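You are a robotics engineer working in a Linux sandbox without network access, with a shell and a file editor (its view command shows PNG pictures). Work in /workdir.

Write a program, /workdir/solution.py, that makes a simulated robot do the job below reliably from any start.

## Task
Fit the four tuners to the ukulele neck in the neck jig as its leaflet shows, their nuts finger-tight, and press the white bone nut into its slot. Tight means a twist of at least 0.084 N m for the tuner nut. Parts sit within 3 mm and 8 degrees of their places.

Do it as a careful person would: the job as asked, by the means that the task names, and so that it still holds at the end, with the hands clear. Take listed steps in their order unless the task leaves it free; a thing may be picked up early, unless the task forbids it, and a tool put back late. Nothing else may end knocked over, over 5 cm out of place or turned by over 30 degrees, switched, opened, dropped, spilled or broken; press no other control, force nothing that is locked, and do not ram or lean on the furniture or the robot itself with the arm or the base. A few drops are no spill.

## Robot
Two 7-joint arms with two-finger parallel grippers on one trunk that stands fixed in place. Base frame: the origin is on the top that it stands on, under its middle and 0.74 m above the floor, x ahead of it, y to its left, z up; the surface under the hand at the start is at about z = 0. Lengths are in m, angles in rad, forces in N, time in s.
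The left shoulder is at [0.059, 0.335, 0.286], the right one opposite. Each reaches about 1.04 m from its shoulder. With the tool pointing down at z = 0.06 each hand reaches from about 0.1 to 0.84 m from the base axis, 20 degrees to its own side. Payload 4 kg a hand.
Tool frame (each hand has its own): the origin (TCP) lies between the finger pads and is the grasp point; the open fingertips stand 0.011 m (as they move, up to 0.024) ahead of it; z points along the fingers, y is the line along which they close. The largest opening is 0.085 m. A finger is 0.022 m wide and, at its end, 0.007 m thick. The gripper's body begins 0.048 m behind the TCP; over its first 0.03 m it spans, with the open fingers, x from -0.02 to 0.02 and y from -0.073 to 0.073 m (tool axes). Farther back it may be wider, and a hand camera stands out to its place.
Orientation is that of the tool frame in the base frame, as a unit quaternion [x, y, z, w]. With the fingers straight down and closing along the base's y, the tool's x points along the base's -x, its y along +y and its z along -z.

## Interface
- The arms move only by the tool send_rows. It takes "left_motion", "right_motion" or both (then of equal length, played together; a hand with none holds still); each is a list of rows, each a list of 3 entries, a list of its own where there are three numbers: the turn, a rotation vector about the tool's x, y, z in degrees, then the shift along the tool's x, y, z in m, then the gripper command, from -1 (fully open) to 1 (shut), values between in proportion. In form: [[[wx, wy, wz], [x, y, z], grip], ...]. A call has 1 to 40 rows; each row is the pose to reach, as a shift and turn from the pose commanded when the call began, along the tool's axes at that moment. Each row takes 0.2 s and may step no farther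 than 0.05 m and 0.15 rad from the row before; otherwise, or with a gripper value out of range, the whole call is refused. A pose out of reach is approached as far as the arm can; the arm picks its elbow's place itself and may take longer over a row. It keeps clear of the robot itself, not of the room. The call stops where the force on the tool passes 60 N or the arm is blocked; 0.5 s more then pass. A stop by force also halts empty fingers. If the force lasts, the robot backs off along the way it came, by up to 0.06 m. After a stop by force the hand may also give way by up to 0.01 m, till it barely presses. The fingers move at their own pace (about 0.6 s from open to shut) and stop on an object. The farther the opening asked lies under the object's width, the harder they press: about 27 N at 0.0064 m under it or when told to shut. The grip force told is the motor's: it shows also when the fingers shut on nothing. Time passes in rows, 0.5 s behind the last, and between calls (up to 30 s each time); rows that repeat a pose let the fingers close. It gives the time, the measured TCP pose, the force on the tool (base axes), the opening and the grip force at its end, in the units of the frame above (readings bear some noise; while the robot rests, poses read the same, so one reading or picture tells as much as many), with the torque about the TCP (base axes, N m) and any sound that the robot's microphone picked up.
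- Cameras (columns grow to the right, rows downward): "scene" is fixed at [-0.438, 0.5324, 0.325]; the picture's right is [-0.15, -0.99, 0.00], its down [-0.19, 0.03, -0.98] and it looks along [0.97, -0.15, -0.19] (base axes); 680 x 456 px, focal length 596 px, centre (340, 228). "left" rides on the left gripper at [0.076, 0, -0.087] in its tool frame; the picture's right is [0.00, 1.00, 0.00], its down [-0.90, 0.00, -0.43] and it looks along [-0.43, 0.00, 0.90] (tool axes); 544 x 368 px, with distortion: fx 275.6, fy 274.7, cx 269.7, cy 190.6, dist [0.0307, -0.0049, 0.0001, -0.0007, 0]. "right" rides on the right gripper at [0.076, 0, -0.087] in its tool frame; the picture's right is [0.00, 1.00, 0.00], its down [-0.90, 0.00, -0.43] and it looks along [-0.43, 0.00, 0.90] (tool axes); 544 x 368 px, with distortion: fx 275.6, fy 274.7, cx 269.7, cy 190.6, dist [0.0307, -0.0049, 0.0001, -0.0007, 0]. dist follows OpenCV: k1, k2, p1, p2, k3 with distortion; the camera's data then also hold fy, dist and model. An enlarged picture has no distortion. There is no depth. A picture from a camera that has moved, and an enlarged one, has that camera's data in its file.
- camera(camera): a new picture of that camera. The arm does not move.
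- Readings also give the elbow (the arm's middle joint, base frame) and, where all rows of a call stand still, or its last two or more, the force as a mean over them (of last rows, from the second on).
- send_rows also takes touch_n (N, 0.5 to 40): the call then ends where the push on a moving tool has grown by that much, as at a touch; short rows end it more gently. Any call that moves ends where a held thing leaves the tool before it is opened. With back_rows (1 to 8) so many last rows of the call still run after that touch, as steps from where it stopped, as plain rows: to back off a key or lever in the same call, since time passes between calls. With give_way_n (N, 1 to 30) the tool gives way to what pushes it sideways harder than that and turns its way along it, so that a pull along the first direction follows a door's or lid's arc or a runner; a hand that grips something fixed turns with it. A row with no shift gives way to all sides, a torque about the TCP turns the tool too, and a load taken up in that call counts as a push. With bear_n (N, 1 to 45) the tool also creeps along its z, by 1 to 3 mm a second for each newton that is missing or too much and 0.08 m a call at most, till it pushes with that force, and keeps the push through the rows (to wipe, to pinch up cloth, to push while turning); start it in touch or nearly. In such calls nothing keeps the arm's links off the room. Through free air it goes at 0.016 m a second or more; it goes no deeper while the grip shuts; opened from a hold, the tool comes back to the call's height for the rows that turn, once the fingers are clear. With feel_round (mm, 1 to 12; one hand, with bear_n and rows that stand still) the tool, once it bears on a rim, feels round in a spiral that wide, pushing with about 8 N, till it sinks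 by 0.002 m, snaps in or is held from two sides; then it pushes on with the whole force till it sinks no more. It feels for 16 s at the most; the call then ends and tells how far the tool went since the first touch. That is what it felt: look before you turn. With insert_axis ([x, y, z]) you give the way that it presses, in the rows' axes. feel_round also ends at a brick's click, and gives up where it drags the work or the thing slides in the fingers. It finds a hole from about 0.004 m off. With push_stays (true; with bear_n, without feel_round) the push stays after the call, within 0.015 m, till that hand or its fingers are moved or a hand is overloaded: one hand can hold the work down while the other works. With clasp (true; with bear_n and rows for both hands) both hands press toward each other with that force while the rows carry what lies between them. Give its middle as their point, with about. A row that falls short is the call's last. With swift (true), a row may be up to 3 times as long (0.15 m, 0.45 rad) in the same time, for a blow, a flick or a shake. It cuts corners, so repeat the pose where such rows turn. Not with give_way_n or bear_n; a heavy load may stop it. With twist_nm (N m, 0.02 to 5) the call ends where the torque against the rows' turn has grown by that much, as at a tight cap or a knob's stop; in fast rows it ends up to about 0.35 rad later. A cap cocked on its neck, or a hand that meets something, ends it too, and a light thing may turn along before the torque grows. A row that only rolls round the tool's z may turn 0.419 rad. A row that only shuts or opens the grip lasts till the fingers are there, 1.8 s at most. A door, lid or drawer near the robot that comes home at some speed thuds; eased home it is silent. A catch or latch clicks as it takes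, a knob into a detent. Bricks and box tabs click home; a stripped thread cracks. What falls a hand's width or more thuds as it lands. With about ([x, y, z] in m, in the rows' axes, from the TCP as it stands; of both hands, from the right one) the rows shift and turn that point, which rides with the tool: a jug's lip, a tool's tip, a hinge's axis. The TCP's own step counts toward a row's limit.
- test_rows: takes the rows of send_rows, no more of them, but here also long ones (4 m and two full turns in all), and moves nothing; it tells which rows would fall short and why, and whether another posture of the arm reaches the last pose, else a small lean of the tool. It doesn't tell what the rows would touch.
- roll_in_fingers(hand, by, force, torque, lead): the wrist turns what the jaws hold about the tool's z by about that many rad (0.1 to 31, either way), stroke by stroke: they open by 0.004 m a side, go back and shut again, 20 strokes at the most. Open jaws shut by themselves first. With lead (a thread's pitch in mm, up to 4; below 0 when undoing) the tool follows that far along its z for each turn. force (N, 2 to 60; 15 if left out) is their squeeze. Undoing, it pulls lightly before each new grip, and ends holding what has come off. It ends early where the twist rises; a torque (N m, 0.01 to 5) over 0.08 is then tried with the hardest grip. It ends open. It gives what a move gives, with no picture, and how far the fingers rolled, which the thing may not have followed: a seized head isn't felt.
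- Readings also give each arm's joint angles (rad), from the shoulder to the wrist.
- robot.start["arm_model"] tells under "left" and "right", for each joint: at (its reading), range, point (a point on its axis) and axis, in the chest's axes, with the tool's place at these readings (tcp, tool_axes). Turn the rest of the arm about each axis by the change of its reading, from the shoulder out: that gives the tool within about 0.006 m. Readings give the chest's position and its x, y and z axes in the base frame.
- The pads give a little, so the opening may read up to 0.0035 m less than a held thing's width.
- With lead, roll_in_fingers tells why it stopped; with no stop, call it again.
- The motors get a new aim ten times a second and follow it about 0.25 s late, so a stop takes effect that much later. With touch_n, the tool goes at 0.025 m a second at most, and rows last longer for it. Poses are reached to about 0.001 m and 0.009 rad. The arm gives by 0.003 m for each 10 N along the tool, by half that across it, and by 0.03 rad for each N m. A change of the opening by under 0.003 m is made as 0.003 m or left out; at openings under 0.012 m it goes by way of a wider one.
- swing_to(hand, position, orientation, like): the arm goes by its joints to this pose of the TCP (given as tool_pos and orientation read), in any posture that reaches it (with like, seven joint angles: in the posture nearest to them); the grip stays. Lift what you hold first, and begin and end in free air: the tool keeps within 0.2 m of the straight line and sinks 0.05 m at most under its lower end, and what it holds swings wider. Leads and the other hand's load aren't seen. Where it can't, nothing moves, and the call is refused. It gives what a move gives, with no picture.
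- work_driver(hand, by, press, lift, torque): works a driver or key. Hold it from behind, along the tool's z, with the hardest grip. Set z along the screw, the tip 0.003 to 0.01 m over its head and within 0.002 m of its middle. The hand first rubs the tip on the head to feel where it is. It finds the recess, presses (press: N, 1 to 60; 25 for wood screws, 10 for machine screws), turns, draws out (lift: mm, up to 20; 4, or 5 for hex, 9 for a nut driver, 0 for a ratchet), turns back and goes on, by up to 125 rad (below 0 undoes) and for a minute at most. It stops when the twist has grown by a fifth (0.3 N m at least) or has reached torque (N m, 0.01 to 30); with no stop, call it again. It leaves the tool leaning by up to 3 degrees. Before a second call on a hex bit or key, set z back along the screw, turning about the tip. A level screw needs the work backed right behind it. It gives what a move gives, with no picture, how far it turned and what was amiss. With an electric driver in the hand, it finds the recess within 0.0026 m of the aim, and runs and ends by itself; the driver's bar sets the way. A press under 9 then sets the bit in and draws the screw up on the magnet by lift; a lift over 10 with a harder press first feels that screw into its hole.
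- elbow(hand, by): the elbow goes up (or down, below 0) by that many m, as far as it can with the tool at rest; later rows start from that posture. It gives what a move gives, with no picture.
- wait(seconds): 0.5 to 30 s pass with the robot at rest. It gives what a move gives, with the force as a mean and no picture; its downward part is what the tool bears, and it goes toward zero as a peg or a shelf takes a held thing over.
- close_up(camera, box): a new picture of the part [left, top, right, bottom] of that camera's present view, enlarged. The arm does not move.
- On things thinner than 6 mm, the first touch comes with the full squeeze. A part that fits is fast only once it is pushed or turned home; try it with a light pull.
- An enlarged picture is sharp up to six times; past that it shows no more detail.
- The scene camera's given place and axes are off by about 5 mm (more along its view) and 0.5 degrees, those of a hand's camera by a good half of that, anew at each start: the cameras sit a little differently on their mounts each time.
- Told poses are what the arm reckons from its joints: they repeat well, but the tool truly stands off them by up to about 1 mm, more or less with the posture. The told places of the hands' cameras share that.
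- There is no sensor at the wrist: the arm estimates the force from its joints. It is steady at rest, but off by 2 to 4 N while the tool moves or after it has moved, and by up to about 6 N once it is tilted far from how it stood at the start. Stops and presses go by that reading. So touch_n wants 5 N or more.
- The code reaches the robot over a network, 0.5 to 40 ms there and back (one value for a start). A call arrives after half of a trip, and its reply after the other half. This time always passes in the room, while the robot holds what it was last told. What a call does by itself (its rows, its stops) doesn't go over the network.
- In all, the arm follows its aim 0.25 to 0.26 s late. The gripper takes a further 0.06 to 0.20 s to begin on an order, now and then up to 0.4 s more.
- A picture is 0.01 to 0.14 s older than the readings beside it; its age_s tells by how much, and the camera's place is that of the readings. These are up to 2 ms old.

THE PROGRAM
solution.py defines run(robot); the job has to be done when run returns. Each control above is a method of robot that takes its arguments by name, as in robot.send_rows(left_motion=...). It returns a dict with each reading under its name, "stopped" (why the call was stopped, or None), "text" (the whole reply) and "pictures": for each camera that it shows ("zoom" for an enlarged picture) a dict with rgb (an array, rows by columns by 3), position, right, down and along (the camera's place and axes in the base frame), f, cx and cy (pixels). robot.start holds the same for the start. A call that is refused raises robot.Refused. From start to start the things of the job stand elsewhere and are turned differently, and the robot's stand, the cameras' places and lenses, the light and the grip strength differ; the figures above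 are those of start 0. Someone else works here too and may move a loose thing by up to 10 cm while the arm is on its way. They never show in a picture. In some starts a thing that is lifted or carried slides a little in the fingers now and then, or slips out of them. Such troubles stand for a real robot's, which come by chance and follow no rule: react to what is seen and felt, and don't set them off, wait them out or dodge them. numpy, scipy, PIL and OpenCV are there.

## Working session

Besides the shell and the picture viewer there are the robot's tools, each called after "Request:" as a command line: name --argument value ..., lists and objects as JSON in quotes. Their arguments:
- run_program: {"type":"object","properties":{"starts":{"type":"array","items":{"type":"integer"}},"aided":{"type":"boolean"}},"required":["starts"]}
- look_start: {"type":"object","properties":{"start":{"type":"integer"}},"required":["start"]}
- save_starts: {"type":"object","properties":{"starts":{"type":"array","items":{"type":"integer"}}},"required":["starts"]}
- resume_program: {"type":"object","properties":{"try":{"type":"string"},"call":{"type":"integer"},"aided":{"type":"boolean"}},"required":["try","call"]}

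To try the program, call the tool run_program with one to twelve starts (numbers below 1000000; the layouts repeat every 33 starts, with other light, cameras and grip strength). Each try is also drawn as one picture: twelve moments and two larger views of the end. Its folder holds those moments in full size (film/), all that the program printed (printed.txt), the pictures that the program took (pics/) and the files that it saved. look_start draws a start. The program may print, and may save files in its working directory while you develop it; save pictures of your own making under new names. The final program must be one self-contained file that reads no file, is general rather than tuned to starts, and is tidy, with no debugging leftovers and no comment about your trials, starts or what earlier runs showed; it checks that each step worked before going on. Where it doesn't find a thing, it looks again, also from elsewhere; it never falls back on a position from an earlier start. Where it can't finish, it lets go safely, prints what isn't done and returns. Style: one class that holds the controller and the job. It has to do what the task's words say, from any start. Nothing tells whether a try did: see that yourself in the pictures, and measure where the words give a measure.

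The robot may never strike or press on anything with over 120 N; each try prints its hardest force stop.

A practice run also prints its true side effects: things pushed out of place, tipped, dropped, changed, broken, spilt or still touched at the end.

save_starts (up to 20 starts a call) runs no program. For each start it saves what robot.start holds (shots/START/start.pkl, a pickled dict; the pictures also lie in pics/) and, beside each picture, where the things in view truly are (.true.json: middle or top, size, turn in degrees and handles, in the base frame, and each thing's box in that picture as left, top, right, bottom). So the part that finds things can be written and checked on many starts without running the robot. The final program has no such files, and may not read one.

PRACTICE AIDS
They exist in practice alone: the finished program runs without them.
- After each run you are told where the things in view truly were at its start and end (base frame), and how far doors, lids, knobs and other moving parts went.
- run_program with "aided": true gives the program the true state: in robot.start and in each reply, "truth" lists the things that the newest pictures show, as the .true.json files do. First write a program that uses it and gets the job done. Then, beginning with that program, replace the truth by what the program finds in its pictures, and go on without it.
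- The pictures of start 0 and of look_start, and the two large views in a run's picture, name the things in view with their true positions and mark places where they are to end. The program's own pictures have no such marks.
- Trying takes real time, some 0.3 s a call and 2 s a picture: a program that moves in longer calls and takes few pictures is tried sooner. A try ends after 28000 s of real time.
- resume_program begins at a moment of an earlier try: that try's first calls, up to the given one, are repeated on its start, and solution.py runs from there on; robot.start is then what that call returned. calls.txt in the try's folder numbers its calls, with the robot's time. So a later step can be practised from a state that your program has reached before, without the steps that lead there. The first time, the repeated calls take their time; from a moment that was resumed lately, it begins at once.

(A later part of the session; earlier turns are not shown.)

```bash
cd /workdir; cat dev/src/b_control.py
```

```text
# ---------------------------------------------------------------- the robot

CARRY = 0.092           # height of the TCP between places
PARKED = 0.47           # height of the TCP of the idle hand
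WRIST = 0.31            # from the TCP back to the middle of the wrist
TOUCH = 7.0             # N
# Where the table is looked over: x and y in the jig's frame (mm), and the camera's turn.
LOOKOUTS = [(50, 0, 0), (-140, 0, 0), (-330, 0, 0), (240, 0, 0), (120, -110, 1), (-70, -110, 1),
            (-260, -110, 1), (-330, 110, 0), (-140, 110, 1), (50, 110, 1)]
# Balls round the camera, the knuckles and the wrist: x, y, z in the tool's frame, and radius.
HAND_SHAPE = np.array([[0.08, 0, -0.1, 0.035], [0, 0.04, -0.06, 0.025], [0, -0.04, -0.06, 0.025],
                       [0, 0, -0.16, 0.045]])
# How the hand may lean to reach a part: about its closing line, and across it.
LEANS = [(lean, cant) for cant in (0, 0.09, -0.09) for lean in (0, 0.06, -0.06, 0.12, -0.12, 0.18, -0.18, 0.25, -0.25)]
LEANING = 0.22          # a washer that seems tilted by less than this lies flat
PAD = 0.011             # half the width of a finger


def above(position):
    return np.array([*position[:2], CARRY])


def lowest(tips, axes):
    """The height of the fingers' lower corners."""
    return tips[2] - PAD * abs(axes[2, 0])


def crowding(points, tips, axes, width):
    """A cost for these points, and all under them, being in the way of a hand whose fingers end at tips."""
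    foot = lowest(tips, axes)
    points = points[points[:, 2] > foot + 0.0005]
    balls = tips + (HAND_SHAPE[:, :3] - fingertip(width) * UP) @ axes.T
    apart = np.linalg.norm(points[:, None] - balls, axis=2) - HAND_SHAPE[:, 3]
    near = points[gap(points.T, tips) < 0.06]
    x, y, z = ((np.vstack([near - np.outer(near[:, 2] - foot, t * UP) for t in (0, 0.3, 0.6)]) - tips) @ axes).T
    outside = width / 2 + 0.012 + np.clip(-z - 0.003, 0, 0.012)
    room = np.max([np.abs(x) - PAD, np.abs(y) - outside, width / 2 - np.abs(y), z], 0)
    return 2000 * max(0, 0.003 - min(room.min(initial=1), apart.min(initial=1)))


class UkuleleFitter:
    """Drives the two arms and does the job, step by step."""

    def __init__(self, robot):
        self.robot, self.now = robot, robot.start
        self.arms = robot.start["arm_model"]
        self.chest = np.array(robot.start["chest position"])
        self.shoulder, self.aim, self.grip, self.told_mount = {}, {}, {}, {}
        for hand in HANDS:
            arm, picture = self.arms[hand], robot.start["pictures"][hand]
            tcp, tool = self.forward(hand, arm["at"])[:2]
            self.shoulder[hand] = self.chest + [*arm["point"][0][:2], 0]
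            self.aim[hand], self.grip[hand] = (tcp, tool), -1.0
            self.told_mount[hand] = (tool.T @ (picture["position"] - tcp), tool.T @ camera_axes(picture))
        self.mount = dict(self.told_mount)
        self.active = None      # the hand that is down at work
        self.jig = None         # its pose as first seen
        self.jig_for = {}       # its pose as each calibrated hand reckons it
        self.known = []         # things seen lying about
        self.lookouts = 0       # how many strips of the table were looked over
        self.rack = None        # the pose of the washers' rack
        self.fitted = []        # the parts that are in place
        self.held = None        # the part in the fingers
        self.lost_at = None     # where a part last slipped out of them
        self.snapped = False    # whether a push fit was heard to go home

    # ------------------------------------------------------------ arms

    def pose(self, hand):
        return (np.array(self.now[hand + "_tool_pos"]),
                Rotation.from_quat(self.now[hand + "_orientation"]).as_matrix())

    def width(self, hand):
        return self.now[hand + "_width"]

    def forward(self, hand, joints):
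        """The TCP, the tool's axes, and each joint's place and axis."""
        arm = self.arms[hand]
        axes, origin, points, hinges = np.eye(3), self.chest, [], []
        turns = turn(np.array(arm["axis"]) * (np.array(joints) - arm["at"])[:, None])
        for point, hinge, bend in zip(np.array(arm["point"]), arm["axis"], turns):
            points.append(origin + axes @ point)
            hinges.append(axes @ hinge)
            origin, axes = origin + axes @ (point - bend @ point), axes @ bend
        return (origin + axes @ arm["tcp"], axes @ np.array(arm["tool_axes"]).T,
                np.array(points), np.array(hinges))

    def joints_for(self, hand, position, axes):
        """The joint angles that give this pose with the elbow straight up."""
        out = bearing(position - WRIST * axes[:, 2] - self.shoulder[hand])
        joints = np.array([out * self.arms[hand]["axis"][0][2], 0.6, 0, 1.6, 0, 0.9, 0])
        _, tool, _, hinges = self.forward(hand, joints)
        joints[6] = np.arctan2(np.cross(tool[:, 0], axes[:, 0]) @ hinges[6], tool[:, 0] @ axes[:, 0])
        free = [0, 1, 3, 4, 5, 6]
        for _ in range(30):
            tcp, tool, points, hinges = self.forward(hand, joints)
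            miss = np.r_[position - tcp, 0.3 * turn_of(axes @ tool.T)]
            if np.abs(miss).max() < 5e-4:
                break
            jacobian = np.vstack([np.cross(hinges, tcp - points).T, 0.3 * hinges.T])[:, free]
            step = np.linalg.solve(jacobian.T @ jacobian + 1e-4 * np.eye(6), jacobian.T @ miss)
            joints[free] += np.clip(step, -0.4, 0.4)
        joints[6] = wrap(joints[6])
        return joints

    def order(self, hand, control, goal, arguments):
        """Give one order and keep track of the pose that the arm is then told to hold."""
        self.now = getattr(self.robot, control)(**arguments)
        position, axes = self.pose(hand)
        self.snapped |= "snap" in self.now["text"]
        if "left the tool" in (self.now["stopped"] or ""):
            self.lost_at = position
        off, twist = position - goal[0], turn_of(axes @ goal[1].T)
        if self.now["stopped"] or np.linalg.norm(off) > 0.002 or np.linalg.norm(twist) > 0.02:
            self.aim[hand] = (position, axes)
        else:
            self.aim[hand] = (goal[0] + 0.2 * off, turn(0.2 * twist) @ goal[1])
        return not self.now["stopped"]

    def play(self, hand, poses, **options):
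        """Go through these poses, one to a row; false if the arm was stopped."""
        for first in range(0, len(poses), 40):
            (start, tool), part = self.aim[hand], poses[first:first + 40]
            rows = [[np.degrees(turn_of(tool.T @ axes)).round(6).tolist(),
                     (tool.T @ (position - start)).round(7).tolist(), self.grip[hand]]
                    for position, axes in part]
            if not self.order(hand, "send_rows", part[-1], {hand + "_motion": rows, **options}):
                return False
        return True

    def move(self, hand, position, axes=None, step=0.035, **options):
        start, tool = self.aim[hand]
        twist = np.zeros(3) if axes is None else turn_of(axes @ tool.T)
        count = int(max(np.linalg.norm(position - start) / step, np.linalg.norm(twist) / 0.12)) + 1
        return self.play(hand, [(start + t * (position - start), turn(t * twist) @ tool)
                                for t in np.arange(1, count + 1) / count], **options)

    def rise(self, hand, height=CARRY, **options):
        position = self.aim[hand][0]
        if position[2] < height - 0.003:
            self.move(hand, np.array([*position[:2], height]), **options)

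    def spread(self, hand, width):
        """Set the opening for the rows to come."""
        self.grip[hand] = float(np.clip(1 - width / 0.0425, -1, 1))

    def fingers(self, hand, width):
        self.spread(hand, width)
        self.play(hand, [self.aim[hand]])

    def joints(self, hand):
        return np.array(self.now[hand + "_joint angles"])

    def swing(self, hand, position, axes):
        """Go by the joints to a pose, with the elbow up; false if the arm didn't get there."""
        try:
            self.order(hand, "swing_to", (position, axes), {
                "hand": hand, "position": position.tolist(),
                "orientation": Rotation.from_matrix(axes).as_quat().tolist(),
                "like": self.joints_for(hand, position, axes).tolist()})
        except self.robot.Refused:
            return False
        return self.is_at(hand, position, axes)

    def routes(self, hand, goal):
        """Lists of postures to pass on the way to goal, the clearest and shortest first."""
        now, shoulder = self.joints(hand), self.shoulder[hand]
        routes = [[]]
        for reach, height in ((0.34, CARRY + 0.01), (0.22, 0.15), (0.32, 0.36)):
            drawn_in = self.joints_for(hand, np.array([shoulder[0] + reach, shoulder[1], height]), tool_down(1))
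            for rolls in ((now[6], now[6]), (goal[6], goal[6]), (now[6], goal[6])):
                routes.append([np.r_[end[0] + end[2] * self.arms[hand]["axis"][0][2], drawn_in[1:6], roll]
                               for end, roll in zip((now, goal), np.clip(rolls, -2.95, 2.95))])
        enough = min(0.025, *(self.clearance(*self.forward(hand, q)[:2]) - 0.005 for q in (now, goal)))

        def cost(route):
            legs = list(zip([now] + route, route + [goal]))
            room = min(self.clearance(*self.forward(hand, a + t * (b - a))[:2])
                       for a, b in legs for t in np.linspace(0, 1, 12))
            return 1000 * max(0, enough - room) + sum(np.abs(b - a).max() + 0.3 for a, b in legs)

        return sorted(routes, key=cost)

    def sweep(self, hand, position, axes):
        self.rise(hand)
        goal = self.joints_for(hand, position, axes)
        for attempt in range(3):
            route = [self.forward(hand, q)[:2] for q in self.routes(hand, goal)[attempt]]
            if all(self.swing(hand, *pose) for pose in route + [(position, axes)]):
                return True
        return False

    def travel(self, hand, position, axes):
        """Go to a pose in free air, with the other hand out of the way; true if it got there."""
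        if self.active != hand:
            self.park(HANDS[hand == "left"])
            self.active = hand
        return self.sweep(hand, position, axes)

    def is_at(self, hand, position, axes):
        tcp, tool = self.pose(hand)
        return np.linalg.norm(tcp - position) < 0.003 and np.linalg.norm(turn_of(tool @ axes.T)) < 0.03

    def park(self, hand):
        """Put a hand high up and to its own side, but short of the walls."""
        shoulder = self.shoulder[hand]
        spots = [np.array([*(shoulder + 0.38 * heading(a))[:2], PARKED])
                 for a in np.radians(np.arange(-45, 61, 15))]
        limit = max(0.3, self.on_jig(shoulder)[0]) + 0.01
        position = max(spots, key=lambda p: gap(p, spot(self.jig, -100, 0, 0))
                       - 10 * max(0, -0.24 - self.on_jig(p)[1], self.on_jig(p)[0] - limit))
        outward = bearing(position - shoulder)
        axes = min((tool_down(outward + side) for side in (-0.8, 0.8)),
                   key=lambda a: abs(self.joints_for(hand, position, a)[6] - self.joints(hand)[6]))
        if not self.is_at(hand, position, axes):
            self.sweep(hand, position, axes)

    # ------------------------------------------------------------ choice of a posture

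    def on_jig(self, point):
        """A point in the jig's frame."""
        return (point - self.jig[:3]) @ attitude(self.jig)

    def clearance(self, position, axes):
        """How far the hand keeps from the table, the mast, the arms' feet, and the leaflets behind."""
        points = position + HAND_SHAPE[:, :3] @ axes.T
        leaflets = 0.185 + np.where(points[:, 2] < 0.3, 0.35 * points[:, 2], 0.18)
        mast = np.maximum(gap(points.T, self.chest) - 0.045, points[:, 2] - 0.2)
        room = np.min([mast, self.on_jig(points)[:, 1] + leaflets, points[:, 2] + 0.02,
                       *(gap(points.T, foot) - 0.07 for foot in self.shoulder.values())], 0)
        return np.min(room - HAND_SHAPE[:, 3])

    def strain(self, hand, position, axes):
        """How awkward a pose is for this arm; over 100 if it is out of reach."""
        stretch = np.linalg.norm(position - WRIST * axes[:, 2] - self.shoulder[hand])
        if not 0.252 < stretch < 0.726:
            return 200.0
        bend, roll = np.abs(self.joints_for(hand, position, axes)[5:])
        room = self.clearance(position, axes)
        return (150 * max(0, 0.28 - stretch, stretch - 0.68) + 100 * max(0, 0.03 - room) + 1000 * max(0, 0.006 - room)
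                + (200 if roll > 3.0 or bend > 1.95 else 10 * max(0, roll - 2.8)))

    def easiest(self, ways):
        """The way with the least cost; each has a hand, its poses and a cost of its own."""
        best, least = None, 100.0
        for way in sorted(ways, key=lambda w: w.cost):
            cost = way.cost + 3.0 * (way.hand != self.active)
            if cost < least and way.hand == self.active:
                cost += 0.3 * np.abs(self.joints_for(way.hand, *way.poses[0]) - self.joints(way.hand)).max()
            for position, axes in way.poses:
                cost += self.strain(way.hand, position, axes) if cost < least else 0
            if cost < least:
                best, least = way, cost
        return best

    # ------------------------------------------------------------ cameras

    def snap(self, hand, left, top, right, bottom):
        """An enlarged part of the hand's view, given in shares of the whole."""
        box_px = [float(v) for v in np.array([left, top, right, bottom]) * np.tile(FRAME, 2)]
        picture = self.robot.close_up(camera=hand, box=box_px)["pictures"]["zoom"]
        tcp, tool = self.pose(hand)
        view = SimpleNamespace(rgb=picture["rgb"].astype(np.float32), size=picture["rgb"].shape[1::-1],
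                               f=picture["f"], centre=np.array([picture["cx"], picture["cy"]]),
                               tcp=tcp, tool=tool, width=self.width(hand))
        return mounted(view, self.mount[hand])

    def look(self, hand, point, radius):
        """A picture that just takes in this much round a point."""
        tcp, tool = self.pose(hand)
        offset, axes = self.mount[hand]
        ray = ((point - tcp) @ tool - offset) @ axes
        half = np.clip(FOCUS * radius * np.linalg.norm(ray) / ray[2] ** 2 / FRAME[1], 0.5 / 6, 0.5)
        middle = np.clip(0.5 + FOCUS * ray[:2] / ray[2] / FRAME, half, 1 - half)
        return self.snap(hand, *(middle - half), *(middle + half))

    # ------------------------------------------------------------ finding things

    def find_jig(self):
        """Raise the hands and look about till the jig is seen."""
        for hand in HANDS:
            position, axes = self.aim[hand]
            self.rise(hand, 0.38)
            yaw = bearing(position - self.shoulder[hand])
            yaw += np.copysign(max(0.3, abs(wrap(-yaw))), wrap(-yaw))
            self.swing(hand, self.aim[hand][0], tool_down(yaw))
        best = (0.0, None)
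        for lean, side in ((-0.4, 0), (0, 0), (-0.2, 1.2), (-0.2, -1.2)):
            for hand in HANDS:
                position, axes = self.aim[hand]
                leaning = tool_down(bearing(-axes[:, 0]) + side, lean)
                self.swing(hand, position + WRIST * (leaning[:, 2] - axes[:, 2]), leaning)
                view = self.snap(hand, 0, 0, 1, 1)
                self.swing(hand, position, axes)
                found = search(view, JIG, PINE, np.array([0.45, 0.15, 0]), 0.5,
                               np.radians(np.arange(0, 360, 3)), 0.004)
                best = max([best] + found, key=lambda f: f[0])
                if best[0] > 0.58:
                    self.jig = best[1]
                    return
        if best[0] < 0.4:
            raise RuntimeError("the jig was not found")
        self.jig = best[1]

    def calibrate(self, hand):
        """Turn the hand above the jig's pockets to learn how its camera really sits."""
        middle = above(self.jig)
        outward = bearing(middle - self.shoulder[hand])
        yaws = sorted(outward + np.radians([55, 180, 305]), key=lambda a: abs(
            self.joints_for(hand, middle, tool_down(a))[6] - self.joints(hand)[6]))
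        views, seen = [], []
        self.fingers(hand, 0.03)
        for yaw in yaws:
            self.travel(hand, middle, tool_down(yaw))
            views.append(self.look(hand, spot(self.jig, 0, 0, 15), 0.075))
            rough = search(views[-1], JIG, PINE, self.jig, 0.04,
                           self.jig[3] + np.radians(np.arange(-6, 7, 1.5)), 0.001)[0][1]
            seen.append(fit_pose(views[-1:], PLATE, rough, [0.003, 0.003, 0.008, 0.03], PLY, (12, 6, 3, 2))[0])
        self.mount[hand], self.jig_for[hand], share = fit_mount(views, seen, self.told_mount[hand])
        if share < 0.5:
            raise RuntimeError(f"the {hand} camera could not be set on the jig")
        self.jig = self.jig_for[hand]
```

```bash
cd /workdir; cat dev/src/c_fetch.py
```

```text
    def note(self, name, pose, score):
        """Remember a loose thing, unless it is on the jig, on the neck or not of this kit."""
        x, y = self.on_jig(pose[:3])[:2]
        if not (-0.47 < x < 0.4 and -0.32 < y < 0.42):
            return
        if -0.069 < x < 0.32 and abs(y) < (0.063 if x < 0.069 else 0.039):
            return
        for thing in self.known:
            if thing.name == "neck" and name in ("tuner", "bone nut"):
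                along, across = (pose[:3] - thing.pose[:3]) @ attitude(thing.pose)[:, :2]
                if 0.06 < along < 0.32 and abs(across) < 0.03:
                    return
        twins = [t for t in self.known if t.name == name and gap(t.pose, pose) < (0.3 if name == "neck" else 0.014)]
        if not twins:
            self.known.append(SimpleNamespace(name=name, pose=pose, score=score, misses=[]))
        elif score >= twins[0].score - 0.05:
            twins[0].pose, twins[0].score = pose, score

    def forget(self, *things):
        self.known = [thing for thing in self.known if not any(thing is gone for gone in things)]

    def yaws(self, name, step):
        """The ways that a loose part may be turned; the neck lies about along the jig."""
        if name == "neck":
            return self.jig[3] + np.radians(np.arange(-90, 91, step))
        return np.arange(0, KINDS[name].period - 0.01, np.radians(step))

    def note_all(self, view, centre, radius):
        """Remember every loose part that a picture shows round centre."""
        centre = centre * [1, 1, 0]
        for name, part in KINDS.items():
            if name == "washer":
                found = [(1.0, pose) for pose in brass_spots(view, centre + 0.012 * UP, radius)]
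            elif name == "neck":
                found = search(view, HEAD, ORANGE, centre, radius, self.yaws(name, 6), 0.0025) * (radius > 0.1)
            else:
                found = search(view, part.outline, part.material, centre, radius, self.yaws(name, 12), 0.0012, 6)
            for score, pose in found:
                if score > part.score:
                    self.note(name, pose, score)

    def look_further(self):
        """Look over the next strip of the table."""
        x, y, side = LOOKOUTS[self.lookouts % len(LOOKOUTS)]
        self.lookouts += 1
        ways = []
        for hand, turned, lean in itertools.product(self.jig_for, (0, 1), (0, 0.15, -0.15, 0.3)):
            axes = tool_down(self.jig[3] + np.pi * (side + turned), lean)
            eye = spot(self.jig, x, y, 0) - 0.39 * axes @ turn([0, -0.14, 0])[:, 2]
            ways.append(SimpleNamespace(hand=hand, poses=[(eye - axes @ self.mount[hand][0], axes)],
                                        cost=6 * abs(lean) + 2 * turned * (y != 0)))
        way = self.easiest(ways)
        if way and self.travel(way.hand, *way.poses[0]):
            for left in (0, 0.47):
                view = self.snap(way.hand, left, 0, left + 0.53, 0.53)
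                self.note_all(view, unproject(view, np.array(view.size) / 2, 0), 0.24)

    def look_round(self, hand, point):
        """Look from higher up for what lies round a point near the hand."""
        self.spread(hand, 0.085)
        self.rise(hand, 0.17)
        self.note_all(self.snap(hand, 0, 0, 1, 1), point, 0.15)

    def candidates(self, name):
        for _ in range(len(LOOKOUTS) + 1):
            things = [thing for thing in self.known if thing.name == name]
            if things:
                return things
            self.look_further()
        raise RuntimeError(f"no {name} was found")

    def pinpoint(self, hand, thing):
        """Measure a thing from the hand above it; false if it isn't there."""
        part = KINDS[thing.name]
        for washer in [t for t in self.known if t.name == "washer" and gap(t.pose, thing.pose) < 0.07][:1]:
            if self.rack is None:
                self.find_rack(self.look(hand, washer.pose[:3], 0.13), washer.pose)
        if thing.name == "washer":
            return self.pinpoint_washer(hand, thing)
        big = thing.name == "neck"
        view = self.look(hand, spot(thing.pose, 30 * big, 0, 8), 0.11 if big else 0.055)
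        outline = HEAD_NEAR if big else part.outline
        if not big:
            self.note_all(view, thing.pose[:3], 0.045)
        score, pose = search(view, outline, part.material, thing.pose, 0.025 if big else 0.01, self.yaws(thing.name, 4),
                             0.0012 if big else 0.0006)[0]
        if score < part.score:
            return False
        thing.pose, _ = fit_pose([view], outline, pose, [0.001, 0.001, 1e-6, 0.05], part.material, (4, 3, 2))
        return True

    def pinpoint_washer(self, hand, thing):
        """A washer may lie at any height or lean, so it takes two pictures, one from straight above."""
        (position, axes), near = self.aim[hand], thing.pose[:3]
        views = [self.look(hand, near, 0.04)]
        shift = min((0.08 * heading(a) for a in np.radians(np.arange(0, 360, 15))),
                    key=lambda s: self.strain(hand, position + s, axes)
                    + 100 * min(gap(views[0].eye + s, near), max(0.03, gap(views[0].eye, near))))
        self.move(hand, position + shift)
        views.append(self.look(hand, near, 0.04))
        self.move(hand, position)
        spots = [s for view in views for s in brass_spots(view, near, 0.024)]
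        if not spots:
            return False
        pose, share = find_washer(views, min(spots, key=lambda s: gap(s, near)))
        log("washer", round(share, 2), pose)
        pose[4:] *= tilt_of(attitude(pose)) > LEANING
        foot = pose[2] - 0.008 * np.sin(tilt_of(attitude(pose)))
        floor = min(self.levels(pose, 0.009), key=lambda z: abs(z - foot))
        pose[:3] = unproject(views[0], project(views[0], pose[:3]), pose[2] + floor - foot)
        thing.pose = pose
        return share > KINDS["washer"].score

    def find_rack(self, view, near):
        score, pose = search(view, RACK, PINE, near[:3] * [1, 1, 0], 0.09, np.radians(np.arange(0, 180, 2)), 0.001)[0]
        if score > 0.6:
            self.rack = fit_pose([view], RACK, pose, [0.002, 0.002, 1e-6, 0.03], PINE)[0]

    def surfaces(self):
        """The outlines of the level faces that a part may lie on."""
        bodies = [(JIG_TOPS, self.jig)] + [(RACK_TOPS, self.rack)] * (self.rack is not None)
        bodies += [(NECK_TOPS, thing.pose) for thing in self.known + self.fitted if thing.name == "neck"]
        return [placed(top, pose) for tops, pose in bodies for top in tops]

    def levels(self, point, margin=0.0):
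        """The heights of the faces that reach to within margin of a point."""
        return [0.0] + [top[0, 2] for top in self.surfaces() if cv2.pointPolygonTest(
            top[:, :2].astype(np.float32), tuple(point[:2].tolist()), True) > -margin]

    # ------------------------------------------------------------ taking things

    def obstacles(self, point, but=None):
        """Points on the upper edges of all that lies round a point."""
        outlines = self.surfaces()
        for other in self.known + self.fitted:
            if other is not but and other.name != "neck":
                outlines.append(placed(KINDS[other.name].outline, other.pose))
                if other.name == "tuner" and gap(other.pose, point) > 0.01:
                    outlines.append(placed(POST_TOP[::3], other.pose))
        points = np.vstack(outlines)[:, :3]
        return points[gap(points.T, point) < 0.2]

    def holds_on(self, thing):
        """Where the fingertips can take a part: their place, the tool's axes, its cant, and a cost."""
        part = KINDS[thing.name]
        for turned, (lean, cant) in itertools.product(part.turns, LEANS):
            raised = PAD * abs(lean) + (part.width / 2 + 0.007) * abs(cant)
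            yield (spot(thing.pose, *part.hold / MM) + raised * UP, tool_down(thing.pose[3] + turned, lean),
                   cant, 40 * abs(lean) + 90 * abs(cant))

    def holds_on_washer(self, thing):
        """The pads take a washer by its rim; one that lies flat on a face only by their corners."""
        middle, normal = spot(thing.pose, 0, 0, 1), attitude(thing.pose)[:, 2]
        tilt = tilt_of(attitude(thing.pose))
        floor = thing.pose[2] - 0.008 * np.sin(tilt)
        for yaw in bearing(-normal) + np.radians([0, 8, -8]) if tilt else KINDS["washer"].turns:
            sides = [max(self.levels(middle + side * heading(yaw + np.pi / 2))) for side in (-0.009, 0.009)]
            if not tilt and max(sides) > floor - 0.004:
                # They catch only at some places on the rim, so the hand is turned on after each miss.
                tried = sum(max(0, 1 - abs(wrap(yaw - bearing(miss[:, 0]), np.pi / 4)) / 0.2) for miss in thing.misses)
                for lean, cost in ((-0.35, 4), (0.35, 10)):
                    axes = tool_down(yaw, lean)
                    yield (middle + 0.0007 * axes[:, 2] - np.sign(lean) * 0.0095 * axes[:, 0], axes, 0,
                           cost + 8 * tried)
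                continue
            for lean, slide in itertools.product((0, 0.15, 0.3, 0.45) if tilt else (0, -0.2, 0.2),
                                                 np.array([0, 2, -2, 4, -4, 6, -6, 8, -8]) * MM):
                axes = tool_down(yaw, lean)
                tips = middle + 0.0025 * axes[:, 2] + slide * axes[:, 0]
                if lowest(tips, axes) > (floor if tilt else max(sides)):
                    yield tips, axes, 0, 24 * lean ** 2 + 8 * (tilt - lean) ** 2 + 200 * abs(slide)

    def grasps(self, thing, seat):
        """The ways to take a thing and then to bring it to its seat."""
        part, pose = KINDS[thing.name], thing.pose
        points = self.obstacles(spot(pose, *part.hold / MM), thing)
        for tips, axes, cant, cost in (self.holds_on_washer if thing.name == "washer" else self.holds_on)(thing):
            cost += crowding(points, tips, axes, part.width)
            cost += sum(2 + 4 * (np.sum(axes * miss) > 2.99) for miss in thing.misses)
            # The pads square the part up, so that it can be tilted only about their closing line.
            square = turn(axes[:, 1] * (np.r_[pose[4:], 0, 0][:2] @ axes[:2, 1])) @ turn(pose[3] * UP)
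            canted = axes @ turn([cant, 0, 0])
            for hand in self.jig_for:
                held = SimpleNamespace(name=thing.name, hand=hand, thing=thing, axes=axes.T @ square,
                                       offset=(pose[:3] - tips) @ axes + UP * fingertip(part.width),
                                       origin=(tips - canted[:, 2] * fingertip(part.width), canted))
                yaw = bearing(seat[:3] - self.shoulder[hand]) + np.pi if part.period < 2 else None
                poses = [held.origin, self.tool_for(held, seat, yaw)]
                yield SimpleNamespace(hand=hand, held=held, cost=cost,
                                      poses=[(above(p), a) for p, a in poses] + poses)

    def tool_for(self, held, seat, yaw=None):
        """The tool's pose that puts the held part at seat; a round part lets the hand face any yaw."""
        axes = attitude(seat) @ held.axes.T
        if yaw is not None:
            axes = turn(UP * (yaw - bearing(-axes[:, 0]))) @ axes
        return seat[:3] - axes @ held.offset, axes

    def holds(self, held):
        return self.grip[held.hand] == 1 and abs(self.width(held.hand) - KINDS[held.name].width) < 0.003

    def fetch(self, name, seat):
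        """Pick up a part that can go to seat; gives how it is held."""
        measured = None
        for _ in range(40):
            things = [measured] if measured else self.candidates(name)
            way = self.easiest([way for thing in things for way in self.grasps(thing, seat)])
            if way is None:
                self.forget(*things)
                measured = None
                continue
            hand, thing, (position, axes) = way.hand, way.held.thing, way.poses[0]
            tcp, tool = self.aim[hand]
            if measured and gap(tcp, position) < 0.025 and np.linalg.norm(turn_of(tool @ axes.T)) < 0.3:
                if self.grasp(way.held):
                    self.forget(thing)
                    return way.held
            else:
                self.fingers(hand, 0.07)
                if self.travel(hand, position, axes):
                    measured = thing if self.pinpoint(hand, thing) else None
                    if not measured:
                        self.forget(thing)
                        self.look_round(hand, thing.pose[:3])
                    continue
            thing.misses.append(axes)
            measured = None
        raise RuntimeError(f"no {name} could be picked up")

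    def release(self, held):
        self.fingers(held.hand, KINDS[held.name].width + (0.015 if held.name == "neck" else 0.008))
        self.aim[held.hand] = self.pose(held.hand)

    def pinch(self, held):
        """Shut the fingers on a part; true if it is between them."""
        hand = held.hand
        if held.name == "washer":
            # A hard squeeze shoots a washer away unless it is held squarely, so a light one comes first.
            for width in (0.019, 0.013):
                self.fingers(hand, width)
            self.move(hand, held.origin[0] + 0.004 * UP)
            if self.width(hand) < 0.0139:
                return False
        self.fingers(hand, 0)
        return self.holds(held)

    def grasp(self, held):
        """Go down on a part, shut the fingers and lift it; true if it came along."""
        hand, (position, axes) = held.hand, held.origin
        self.spread(hand, KINDS[held.name].width + (0.016 if held.name == "neck" else 0.009))
        self.move(hand, above(position) - 0.005 * UP, axes)
        by_corners = held.name == "washer" and abs(held.offset[0]) > 0.009
        self.move(hand, position - 0.0025 * UP * by_corners, step=0.004, touch_n=TOUCH)
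        if self.pose(hand)[0][2] < position[2] + 0.002:
            held.offset = held.offset + (position - self.pose(hand)[0]) * [1, 1, not by_corners] @ axes * [1, 0, 1]
            if self.pinch(held):
                self.held = held
                self.rise(hand, step=0.015)
                if self.holds(held):
                    return True
            self.release(held)
        self.rise(hand)
        return False

    def carry(self, held, position, axes):
        """Take a part to above this pose; the long neck goes straight and keeps its direction."""
        hand = held.hand
        if held.name == "neck":
            self.rise(hand, CARRY + 0.008)
            self.move(hand, above(position) + 0.008 * UP, axes, step=0.02)
        else:
            self.travel(hand, above(position), axes)
        return self.holds(held)

    def put_back(self, held):
        """Set a part down where it was taken from, or look for it where it slipped out."""
        hand, (position, axes) = held.hand, held.origin
        if self.holds(held) and self.carry(held, position, axes):
            self.move(hand, position - 0.002 * UP, step=0.004, touch_n=5)
            self.known.append(held.thing)
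        self.release(held)
        self.rise(hand)
        if self.lost_at is not None:
            self.travel(hand, above(self.lost_at), self.aim[hand][1])
            self.look_round(hand, self.lost_at)

    def measure_held(self, view, held):
        """Correct how the part sits in the fingers by a picture of it."""
        part = KINDS[held.name]
        grip = held.offset + held.axes @ part.hold

        def pose(values):
            return grip + values[:3] + turn(values[3:]) @ (held.offset - grip), turn(values[3:]) @ held.axes

        def shape(values, v):
            offset, axes = pose(values)
            place = v.tcp + v.tool @ offset, v.tool @ axes
            return washer_edges(*place, v) if held.name == "washer" else carried(part.in_hand, *place)

        fits = [fit([view], shape, [slide * MM, 0, 0, 0, 0, 0], part.play, part.material, (16, 8, 4, 2))
                for slide in (0, 2.5, -2.5, 5, -5)]
        values, share = max(fits, key=lambda found: found[1] - 30 * abs(found[0][0]))
        held.offset, held.axes = pose(values)
        log("held", held.name, round(share, 2), values * 1000)
```

```bash
cd /workdir; cat dev/src/d_job.py; cat dev/build.py dev/devwrap.py dev/quick.py dev/full.py dev/an.py
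```

```text
    # ------------------------------------------------------------ putting things in

    def seat(self, name, place, hand=None):
        """The pose that a part is let down to, as this hand reckons it."""
        jig = self.jig_for.get(hand, self.jig)
        turned = np.copysign(np.pi / 2, place[1]) if name == "tuner" else 0.0
        return np.r_[spot(jig, *place, FITTINGS[name].z), jig[3] + turned]

    def facing(self, held, seat):
        """The best yaw of the hand for a round part at a post; None for the other parts."""
        if KINDS[held.name].period > 2:
            return None
        points, ways = self.obstacles(seat[:3]), []
        for turned in np.radians(np.arange(-135, 136, 15)):
            yaw = bearing(self.shoulder[held.hand] - seat[:3]) + turned
            strokes = (0, 0.8, 1.6, 2.4) if held.name == "nut" else (0,)
            poses = [self.tool_for(held, seat, yaw - stroke) for stroke in strokes]
            tips = poses[0][0] + poses[0][1][:, 2] * fingertip(0.016)
            cost = crowding(points[points[:, 2] > 0.04], tips, poses[0][1], 0.016)
            ways.append(SimpleNamespace(hand=held.hand, poses=poses, yaw=yaw,
                                        cost=cost + abs(turned) * (held.name == "nut")))
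        way = self.easiest(ways)
        if way is None:
            raise RuntimeError("a post is out of reach")
        return way.yaw

    def sight(self, view, held, place):
        """The seat of a part, corrected by where a picture shows the mark of its place."""
        how, seat = FITTINGS[held.name], self.seat(held.name, place, held.hand)
        jig = self.jig_for[held.hand]
        on_post = KINDS[held.name].period < 2
        guess = np.r_[spot(jig, *np.multiply(place, on_post), how.mark_z), jig[3]]
        mark, share = max((fit_pose([view], mark, guess, [0.001, 0.001, 1e-4, 0.004], how.material, (16, 8, 4, 2))
                           for mark in how.marks), key=lambda found: found[1])
        log("mark", round(share, 2), (mark - guess) * 1000)
        if share < 0.4 or gap(mark, guess) > 0.003:
            return seat
        return np.r_[mark[:3] + turn(UP * (mark[3] - guess[3])) @ (seat[:3] - guess[:3]), seat[3] + mark[3] - guess[3]]

    def insert(self, held, place):
        """Bring a part over its place, measure both and let it down; true if it went in."""
        hand, how, seat = held.hand, FITTINGS[held.name], self.seat(held.name, place, held.hand)
        yaw = self.facing(held, seat)
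        if not self.carry(held, *self.tool_for(held, seat, yaw)):
            return False
        for _ in range(2):
            position, axes = self.tool_for(held, seat, yaw)
            # A camera that leans over a round part sees the post only if the part stands off it.
            aside = -how.hover * axes[:, 2] * [1, 1, 0] * (yaw is not None and axes[2, 0] > 0)
            self.move(hand, position + how.hover * UP + aside, axes, step=0.02)
            if not self.holds(held):
                return False
            view = self.look(hand, spot(seat, how.field[0] / MM, 0, how.field[1] / MM) + aside / 2, how.field[2])
            self.measure_held(view, held)
            position, axes = self.tool_for(held, self.sight(view, held, place), yaw)
            self.move(hand, position + how.entry * UP, axes, step=0.01)
            position[2] += max(0, seat[2] - lowest(position + fingertip(self.width(hand)) * axes[:, 2], axes))
            self.move(hand, position - 0.003 * UP, step=0.002, touch_n=5 if held.name == "neck" else TOUCH)
            log("short", held.name, (self.pose(hand)[0] - position) * 1000)
            if self.pose(hand)[0][2] > position[2] + how.slack and held.name != "neck" and self.holds(held):
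                self.play(hand, [self.aim[hand]] * 4, bear_n=8, feel_round=3)
                log("felt", (self.pose(hand)[0] - position) * 1000)
            if self.pose(hand)[0][2] <= position[2] + how.slack:
                return self.holds(held)
            self.move(hand, self.aim[hand][0] + 0.004 * UP)
            self.aim[hand] = self.pose(hand)
            self.rise(hand, position[2] + how.hover, step=0.01)
        return False

    def press(self, hand, place, z, force, opening=0.0):
        """Press the fingertips down on a point of the jig; gives by how much they stay above it."""
        jig = self.jig_for[hand]
        position = spot(jig, *place, z) + fingertip(opening) * UP
        way = self.easiest([SimpleNamespace(hand=hand, cost=0, poses=[(position, tool_down(jig[3] + turned))])
                            for turned in np.radians([0, 90, 180, 270])])
        if way is None or not self.travel(hand, above(position) + 0.005 * UP, way.poses[0][1]):
            raise RuntimeError("the work is out of reach")
        self.fingers(hand, opening)
        self.move(hand, position - 0.002 * UP, step=0.004, touch_n=TOUCH)
        self.play(hand, [self.aim[hand]] * 10, bear_n=force)
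        height = self.pose(hand)[0][2] - position[2]
        log("pressed", height * 1000, self.snapped)
        self.rise(hand)
        self.aim[hand] = self.pose(hand)
        return height

    def shows(self, hand, seat, outlines, material):
        """Whether a picture shows each of these outlines at seat."""
        view = self.look(hand, seat[:3] + 0.015 * UP, 0.045)
        found = [max((search(view, outline, weights, seat, 0.008, [seat[3]], 0.0004)[0]
                      for weights in material.reshape(3, -1).T), key=lambda f: f[0]) for outline in outlines]
        log("shows", [(round(score, 2), round(gap(pose, seat) * 1000, 1)) for score, pose in found])
        return all(score > 0.5 and gap(pose, seat) < 0.0028 for score, pose in found)

    def screw_down(self, held, place):
        """Turn the held nut till the twist is reached twice in a row; true if it is then down."""
        hand, axes = held.hand, self.aim[held.hand][1]
        lowest = spot(self.jig_for[hand], *place, WASHER_TOP + 1.3) + fingertip(KINDS["nut"].width) * UP
        if tilt_of(axes) > 0.03:
            self.release(held)
            self.move(hand, lowest + THREAD * MM * UP, tool_down(bearing(-axes[:, 0])), step=0.003)
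        turned, stops = 0.0, 0
        while stops < 2 and turned < 60:
            by = 2.0 if stops else 7.0
            if turned:
                position = self.aim[hand][0] if gap(self.aim[hand][0], lowest) < 0.003 else lowest
                self.move(hand, np.r_[position[:2], lowest[2] + (by - 2) / (2 * np.pi) * PITCH * MM])
            self.order(hand, "roll_in_fingers", self.aim[hand],
                       {"hand": hand, "by": by, "force": 20, "torque": TWIST, "lead": PITCH})
            self.spread(hand, KINDS["nut"].width + 0.008)
            self.aim[hand] = self.pose(hand)
            rolled = self.now["fingers rolled"]
            turned += max(rolled, 0.5)
            stops = stops + 1 if "torque asked" in (self.now["stopped"] or "") and (not stops or rolled < 0.3) else 0
            log("rolled", turned, stops, (self.pose(hand)[0] - lowest) * 1000)
        return stops == 2 and turned / (2 * np.pi) * PITCH > THREAD - 1.5

    def secure(self, held, place):
        """Let go of a part that is in, finish it as its kind needs, and check that it sits."""
        hand, seat = held.hand, self.seat(held.name, place, held.hand)
        if held.name == "nut":
            tight = self.screw_down(held, place)
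            self.rise(hand)
            return tight
        self.release(held)
        self.rise(hand)
        if held.name == "tuner":
            return self.shows(hand, seat, [TUNER, POST_TOP], PALE)
        if held.name == "neck":
            return any(self.press(hand, place, HEAD_TOP, force) < 0.0015 for force in (10, 20))
        if held.name == "washer":
            if self.shows(hand, seat, [WASHER_RIM], BRASS_OR_GLARE):
                return True
            self.press(hand, place, WASHER_TOP, 8, 0.0105)
            return self.shows(hand, seat, [WASHER_RIM], BRASS_OR_GLARE)
        for force in (22, 35):
            self.press(hand, place, BONE_TOP, force)
            if self.snapped:
                return True
        return False

    # ------------------------------------------------------------ the job

    def install(self, name, place):
        """Fetch a part and fit it, anew if it is lost or does not go in."""
        for _ in range(5):
            held = self.fetch(name, self.seat(name, place))
            self.lost_at, self.snapped = None, False
            if self.insert(held, place):
                pose = self.pose(held.hand)
                if self.secure(held, place):
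                    self.fitted.append(SimpleNamespace(name=name, pose=self.seat(name, place)))
                    return
                if name == "nut":
                    raise RuntimeError("a nut would not go down its thread")
                self.travel(held.hand, above(pose[0]), pose[1])
                self.grasp(SimpleNamespace(**{**vars(held), "origin": pose}))
            self.put_back(held)
        raise RuntimeError(f"the {name} would not go in")

    def steps(self):
        return ([("tuner", post) for post in POSTS] + [("neck", (0, 0))]
                + [(name, post) for name in ("washer", "nut") for post in POSTS] + [("bone nut", SLOT)])

    def work(self):
        self.find_jig()
        for hand in reversed(HANDS):
            if gap(self.shoulder[hand], self.jig) < 0.68:
                self.calibrate(hand)
        for _ in range(3):
            self.look_further()
        for name, place in self.steps():
            self.install(name, place)

    def withdraw(self):
        """Set down what is still held and take the hands away from the work."""
        if self.held is not None and self.holds(self.held):
            self.lost_at = None
            self.put_back(self.held)
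        if self.active is not None:
            self.rise(self.active)
            self.fingers(self.active, 0.07)
            self.park(self.active)

    def run(self):
        for stage in (self.work, self.withdraw):
            try:
                stage()
            except (RuntimeError, self.robot.Refused) as trouble:
                print(f"Stopped: {trouble}.")
        left = [name for name, _ in self.steps()[len(self.fitted):]]
        print("Not done: " + ", ".join(left) + "." if left else "The tuners and the bone nut are fitted.")


def run(robot):
    UkuleleFitter(robot).run()
"""build.py final | build.py dev MAIN.py [state.pkl]"""
import sys,glob,base64,re,json
sys.path.insert(0,'/workdir/dev')
src=''.join(open(f).read() for f in sorted(glob.glob('/workdir/dev/src/*.py')))
open('/workdir/dev/sol.py','w').write(src)
if sys.argv[1]=='lib': sys.exit()
if sys.argv[1]=='dev':
    state,call0='',0
    if len(sys.argv)>3:
        state=base64.b64encode(open(sys.argv[3],'rb').read()).decode(); call0=int(re.search(r'state(\d+)',sys.argv[3]).group(1))
    main=open(sys.argv[2]).read()
    src+='\nSTATE=%r\nCALL0=%d\n'%(state,call0)+open('/workdir/dev/devwrap.py').read()
    if 'TRUTH' in main:
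        from truth import truth
        import pickle
        T={}
        for s in range(33):
            st=pickle.load(open(f'/workdir/shots/{s}/start.pkl','rb'))
            T[s]=(st['left_tool_pos']+st['right_tool_pos'],[(t['name'],t['centre'],t['yaw'],t['tilt']) for t in truth(s)])
        src+='\nTRUTH=%r\n'%T
    src+=main
open('/workdir/solution.py','w').write(src)


# ======================= development wrapper (never in the final file)
import pickle, time, base64, traceback, json
np.set_printoptions(suppress=True, linewidth=200, precision=4)
LOG = open('log.txt', 'w')
def log(*a):
    print(*a, file=LOG); LOG.flush()
class Spy:
    def __init__(s, robot):
        s._r = robot; s.start = robot.start; s.Refused = robot.Refused; s.n = CALL0
    def __getattr__(s, name):
        f = getattr(s._r, name)
        def g(**k):
            s.n += 1
            try: o = f(**k)
            except Exception as e:
                log('#%d %s REFUSED %s' % (s.n, name, e)); raise
            if 'truth' in o and name in ('close_up', 'camera'): s.truth = o['truth']
            if name == 'close_up': return o
            h = k.get('hand') or ('left' if 'left_motion' in k else 'right')
            if name == 'wait': h = getattr(s, 'h', 'left')
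            s.h = h
            extra = {a: b for a, b in k.items() if a not in ('hand', 'left_motion', 'right_motion', 'position', 'orientation', 'like')}
            if h + '_tool_pos' in o:
                known = ('time', 'left_', 'right_', 'chest', 'truth')
                rest = ' / '.join(l for l in o['text'].split('\n') if l.strip() and not l.startswith(known) and 'joints allow' not in l)
                log('#%d t%.1f %s %s n%d %s p%s F%s T%s w%.4f f%.0f q%s %s' % (s.n, o['time'], name[:5], h[0], len(k.get(h + '_motion', [])), extra or '', o[h + '_tool_pos'], o[h + '_contact_force'], o[h + '_wrist_torque'] if extra else '', o[h + '_width'], o[h + '_finger_force'], np.round(o[h + '_joint angles'], 2).tolist(), rest[:400]))
            else: log('#%d %s %s' % (s.n, name, o['text'][:600]))
            return o
        return g
class Dev(UkuleleFitter):
    def snap(s, hand, *box):
        v = UkuleleFitter.snap(s, hand, *box)
        names = [f.name for f in traceback.extract_stack() if f.name not in ('snap', 'look', '<lambda>', '<listcomp>')]
        name = 'v%04d_%s' % (s.robot.n, names[-1])
        d = dict(v.__dict__); d['rgb'] = cv2.imencode('.png', v.rgb.astype(np.uint8)[:, :, ::-1])[1]; d['hand'] = hand
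        d['truth'] = self_truth = s.robot.__dict__.get('truth')
        for t in self_truth or []:
            c = np.array(t.get('centre', t.get('middle', [9, 9, 9])))
            if gap(c, v.tcp) < (0.06 if 'neck' in t['name'] else 0.022): log('   truth', {k: b for k, b in t.items() if k not in ('box', 'size', 'handles', 'boxes')}, 'rel tcp', (c - v.tcp) @ v.tool * 1000)
        pickle.dump(d, open(name + '.pkl', 'wb')); log('#%d picture %s' % (s.robot.n, name))
        return v
    def pinpoint(s, hand, thing):
        before = thing.pose.copy(); ok = UkuleleFitter.pinpoint(s, hand, thing); log('pinpoint', thing.name, ok, before, thing.pose); return ok
    def look_further(s):
        UkuleleFitter.look_further(s); log('known', [(t.name, round(t.score, 2), np.round(t.pose[:2], 3).tolist()) for t in s.known])
    def grasp(s, held):
        log('grasp', held.hand, held.name, held.origin[0], 'z axis', held.origin[1][:, 2], 'offset', held.offset * 1000); ok = UkuleleFitter.grasp(s, held); log('grasped', ok); return ok
    def install(s, name, place):
        s.save('before %s %s' % (name, place)); UkuleleFitter.install(s, name, place)
    def put_back(s, held):
        log('PUT BACK', held.name, s.lost_at); UkuleleFitter.put_back(s, held)
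    def look_round(s, hand, point):
        UkuleleFitter.look_round(s, hand, point); log('LOOKED ROUND', [(t.name, round(t.score, 2), np.round(t.pose[:2], 3).tolist()) for t in s.known])
    def withdraw(s):
        s.save('end'); UkuleleFitter.withdraw(s)
    def save(s, tag):
        d = {k: v for k, v in s.__dict__.items() if k not in ('robot', 'work')}
        d['now'] = {k: v for k, v in d['now'].items() if k not in ('pictures', 'truth')}
        pickle.dump(d, open('state%04d.pkl' % s.robot.n, 'wb')); log('== state', s.robot.n, tag)
def make(robot):
    spy = Spy(robot)
    if STATE:
        d = Dev.__new__(Dev); d.held = d.lost_at = None; d.snapped = False; d.__dict__.update(pickle.loads(base64.b64decode(STATE))); d.robot = spy
        for t in d.known: t.misses = t.__dict__.get('misses') or []
        return d
    return Dev(spy)
def run(robot):
    d = make(robot)
    def screw_down(held, place):
        if tilt_of(d.aim[held.hand][1]) > 0.03: return UkuleleFitter.screw_down(d, held, place)
        d.release(held); return True
    Dev.screw_down = lambda s, held, place: screw_down(held, place)
    def travel(s, hand, position, axes):
        if s.now['time'] > LIMIT and not getattr(s, 'late', 0):
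            s.late = 1; raise RuntimeError('dev time limit')
        return UkuleleFitter.travel(s, hand, position, axes)
    Dev.travel = travel
    if STATE:
        def work():
            for name, place in d.steps()[len(d.fitted):]: d.install(name, place)
        d.work = work
    try: d.run()
    except Exception: log(traceback.format_exc()); raise
LIMIT = 900
def run(robot):
    d = make(robot)
    if STATE:
        def work():
            for name, place in d.steps()[len(d.fitted):]: d.install(name, place)
        d.work = work
    try: d.run()
    except Exception: log(traceback.format_exc()); raise
"""compact anomalies of runs"""
import sys,re
for d in sys.argv[1:]:
    out=[];last=0;t=0
    for l in open(d+'/log.txt'):
        m=re.match(r'#(\d+)(?: t([\d.]+))?',l)
        if m: last=int(m.group(1)); t=m.group(2) or t
        if l.startswith('== state'): out.append('|'+l.split()[2]+(l.split()[4][0].upper() if 'before' in l and 'neck' in l else l.split()[4][0] if 'before' in l else 'end'))
        elif 'REFUSED' in l: out.append('ref')
        elif 'left the tool' in l and not re.search(r'w0.01[123]\d f0',l): out.append('LOST#%d'%last)
        elif l.startswith('PUT BACK'): out.append('BACK#%d'%last)
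        elif l.startswith('grasped False'): out.append('miss')
        elif l.startswith('pinpoint') and 'False' in l: out.append('gone')
        elif l.startswith('felt'): out.append('felt')
        elif l.startswith('known'): out.append('L')
        elif l.startswith('Traceback'): out.append('CRASH')
        elif l.startswith('EV '): out.append('<'+l[3:].strip()+'>')
        elif m and 'F[' in l:
            F=[float(x) for x in re.search(r'F\[([^]]*)\]',l).group(1).split(',')]
            if max(map(abs,F))>26 and 'bear_n' not in l or 'blocked' in l or 'passed 60' in l: out.append('FORCE#%d'%last)
    s=[];
    for o in out:
        if s and s[-1][0]==o: s[-1][1]+=1
        else: s.append([o,1])
    print(d.split('/')[-1],'t',t,' '.join(o+('x%d'%n if n>1 else '') for o,n in s)[:int(900)])
```

```bash
cd /workdir; cat dev/lg.sh dev/ed.py dev/util.py; ls runs | tail -30; python3 dev/an.py runs/024_*
```

```text
#!/bin/bash
sed -E "s/ q\[[^]]*\]//; s/ T(\[[^]]*\])? / /; s/'name': //; s/'foot_top_z'/z/; s/stopped in row [0-9]+ \([a-z]+ hand\): /STOP /; s/the force on the tool changed.*/touch/" "$1" | grep -v picture | cut -c1-${2:-170}
def edit(p,pairs):
    p='/workdir/dev/src/'+p if '/' not in p else p
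    s=open(p).read()
    for a,b in pairs:
        assert s.count(a)==1,(s.count(a),a); s=s.replace(a,b)
    open(p,'w').write(s)
import sys,pickle,glob,os,time,re
sys.path.insert(0,'/workdir/dev')
os.system('python3 /workdir/dev/build.py lib')
from sol import *
from truth import truth
np.set_printoptions(suppress=True,linewidth=200,precision=4)
def load(f):
    d=pickle.load(open(f,'rb')); d['rgb']=cv2.imdecode(d['rgb'],1)[:,:,::-1].astype(np.float32); d['name']=f.split('runs/')[-1][:-4]
    return SimpleNamespace(**d)
def state(f):
    u=UkuleleFitter.__new__(UkuleleFitter); u.__dict__.update(pickle.load(open(f,'rb'))); return u
def fresh(s):
    return UkuleleFitter(SimpleNamespace(start=pickle.load(open(f'/workdir/shots/{s}/start.pkl','rb'))))
def show(v,outs=(),k=1.0,text=None,mask=False,gain=1.0):
    im=cv2.resize(np.clip(v.rgb*gain,0,255).astype(np.uint8)[:,:,::-1],None,fx=k,fy=k,interpolation=cv2.INTER_CUBIC if k>=1 else cv2.INTER_AREA)
    if mask:
        u,w=np.meshgrid(np.arange(4,v.size[0]-4,5),np.arange(4,v.size[1]-4,5)); px=np.stack([u,w],-1)
        for p in px[~visible(v,unproject(v,px,0.))]: cv2.circle(im,(int(p[0]*k),int(p[1]*k)),0,(0,0,255),-1)
    for n,E in enumerate(outs):
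        for p in project(v,E[:,:3]):
            if np.all(np.abs(p)<1e4): cv2.circle(im,tuple(np.round((p+0.5)*k-0.5).astype(int).tolist()),0 if k<1.3 else 1,[(0,255,0),(255,255,0),(255,0,255),(0,0,255)][n%4],-1)
    cv2.putText(im,text if text is not None else getattr(v,'name',''),(3,13),0,0.42,(0,255,255),1)
    return im
def sheet(ims,cols,out='/workdir/dev/m.png'):
    h=max(i.shape[0] for i in ims); w=max(i.shape[1] for i in ims); rows=(len(ims)+cols-1)//cols
    W=np.zeros((rows*h,cols*w,3),np.uint8)
    for k,i in enumerate(ims): W[k//cols*h:k//cols*h+i.shape[0],k%cols*w:k%cols*w+i.shape[1]]=i
    cv2.imwrite(out,W)
if __name__=='__main__':
    sheet([show(load(f),k=float(sys.argv[2])) for f in sys.argv[3:]],int(sys.argv[1]))
011_start28
012_start1
012_start28
012_start5
013_start1
014_start0
014_start23
014_start5
014_start6
015_start23
016_start23
017_start23
018_start23
019_start23
020_start23
021_start23
022_start23
023_start23
024_start35
024_start37
024_start40
024_start45
024_start47
024_start48
024_start49
024_start53
024_start55
024_start58
024_start64
024_start65
024_start35 t 566.6 Lx3 |34t felt |50t felt |66t |81t felt |100N |122w |151w |172w |193w |214n |228n |242n |256n |270b feltx2 |297end
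024_start37 t 915.3 Lx3 |32t felt |48t |63t felt |79t feltx2 BACK#102 |122N |142w |164w |185w |206w miss gone Lx6 LOST#264 missx3 |325n |339n |353n |367n |381b BACK#414 BACK#449 BACK#484 BACK#519 |548end
024_start40 t 668.3 Lx3 |34t |49t |64t felt |80t felt |96N |116w |145w |166w |187w |208n |222n miss |244n |258n gone |277b BACK#308 BACK#343 BACK#378 felt |402end
024_start45 t 765.8 Lx3 |34t |49t gone |69t |84t |99N |119w |148w |169w |190w missx2 |247n |261n |278n |292n |320b |341end
024_start47 t 586.3 Lx3 |34t |49t gone |70t felt |86t feltx2 |113N |133w refx3 |170w |191w |212w |233n |247n |261n |278n refx25 |338end BACK#338 refx3
024_start48 t 534.9 Lx3 |34t felt |50t |65t |80t felt |96N |116w |145w |166w |187w |215n |229n |243n |257n |274b |293end
024_start49 t 941.9 Lx3 |34t felt |50t felt |66t |81t felt |97N |117w |146w |167w |188w |216n |233n |247n |276n |307b |308end
024_start53 t 691.5 Lx3 |30t felt |46t felt |62t LOST#71 BACK#74 |93t BACK#115 felt |135N |155w |177w |199w |220w missx4 |300n |314n |328n LOST#336 BACK#339 |357n Lx11 |391end
024_start55 t 851.1 Lx3 |34t felt |50t |65t |84t Lx90 |357end
024_start58 t 553.9 Lx3 |34t felt |50t |65t |80t |96N |116w refx3 |151w |172w |193w |214n |228n |242n |259n |273b BACK#304 |327end
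024_start64 t 464.9 Lx3 |34t |49t BACK#69 LOST#70 |90t missx7 refx3 missx4 Lx3 missx6 refx3 miss |230end
024_start65 t 418.4 Lx3 |32t |47t |63t felt |79t felt BACK#100 BACK#124 felt BACK#149 felt BACK#174 BACK#198 |202end
```

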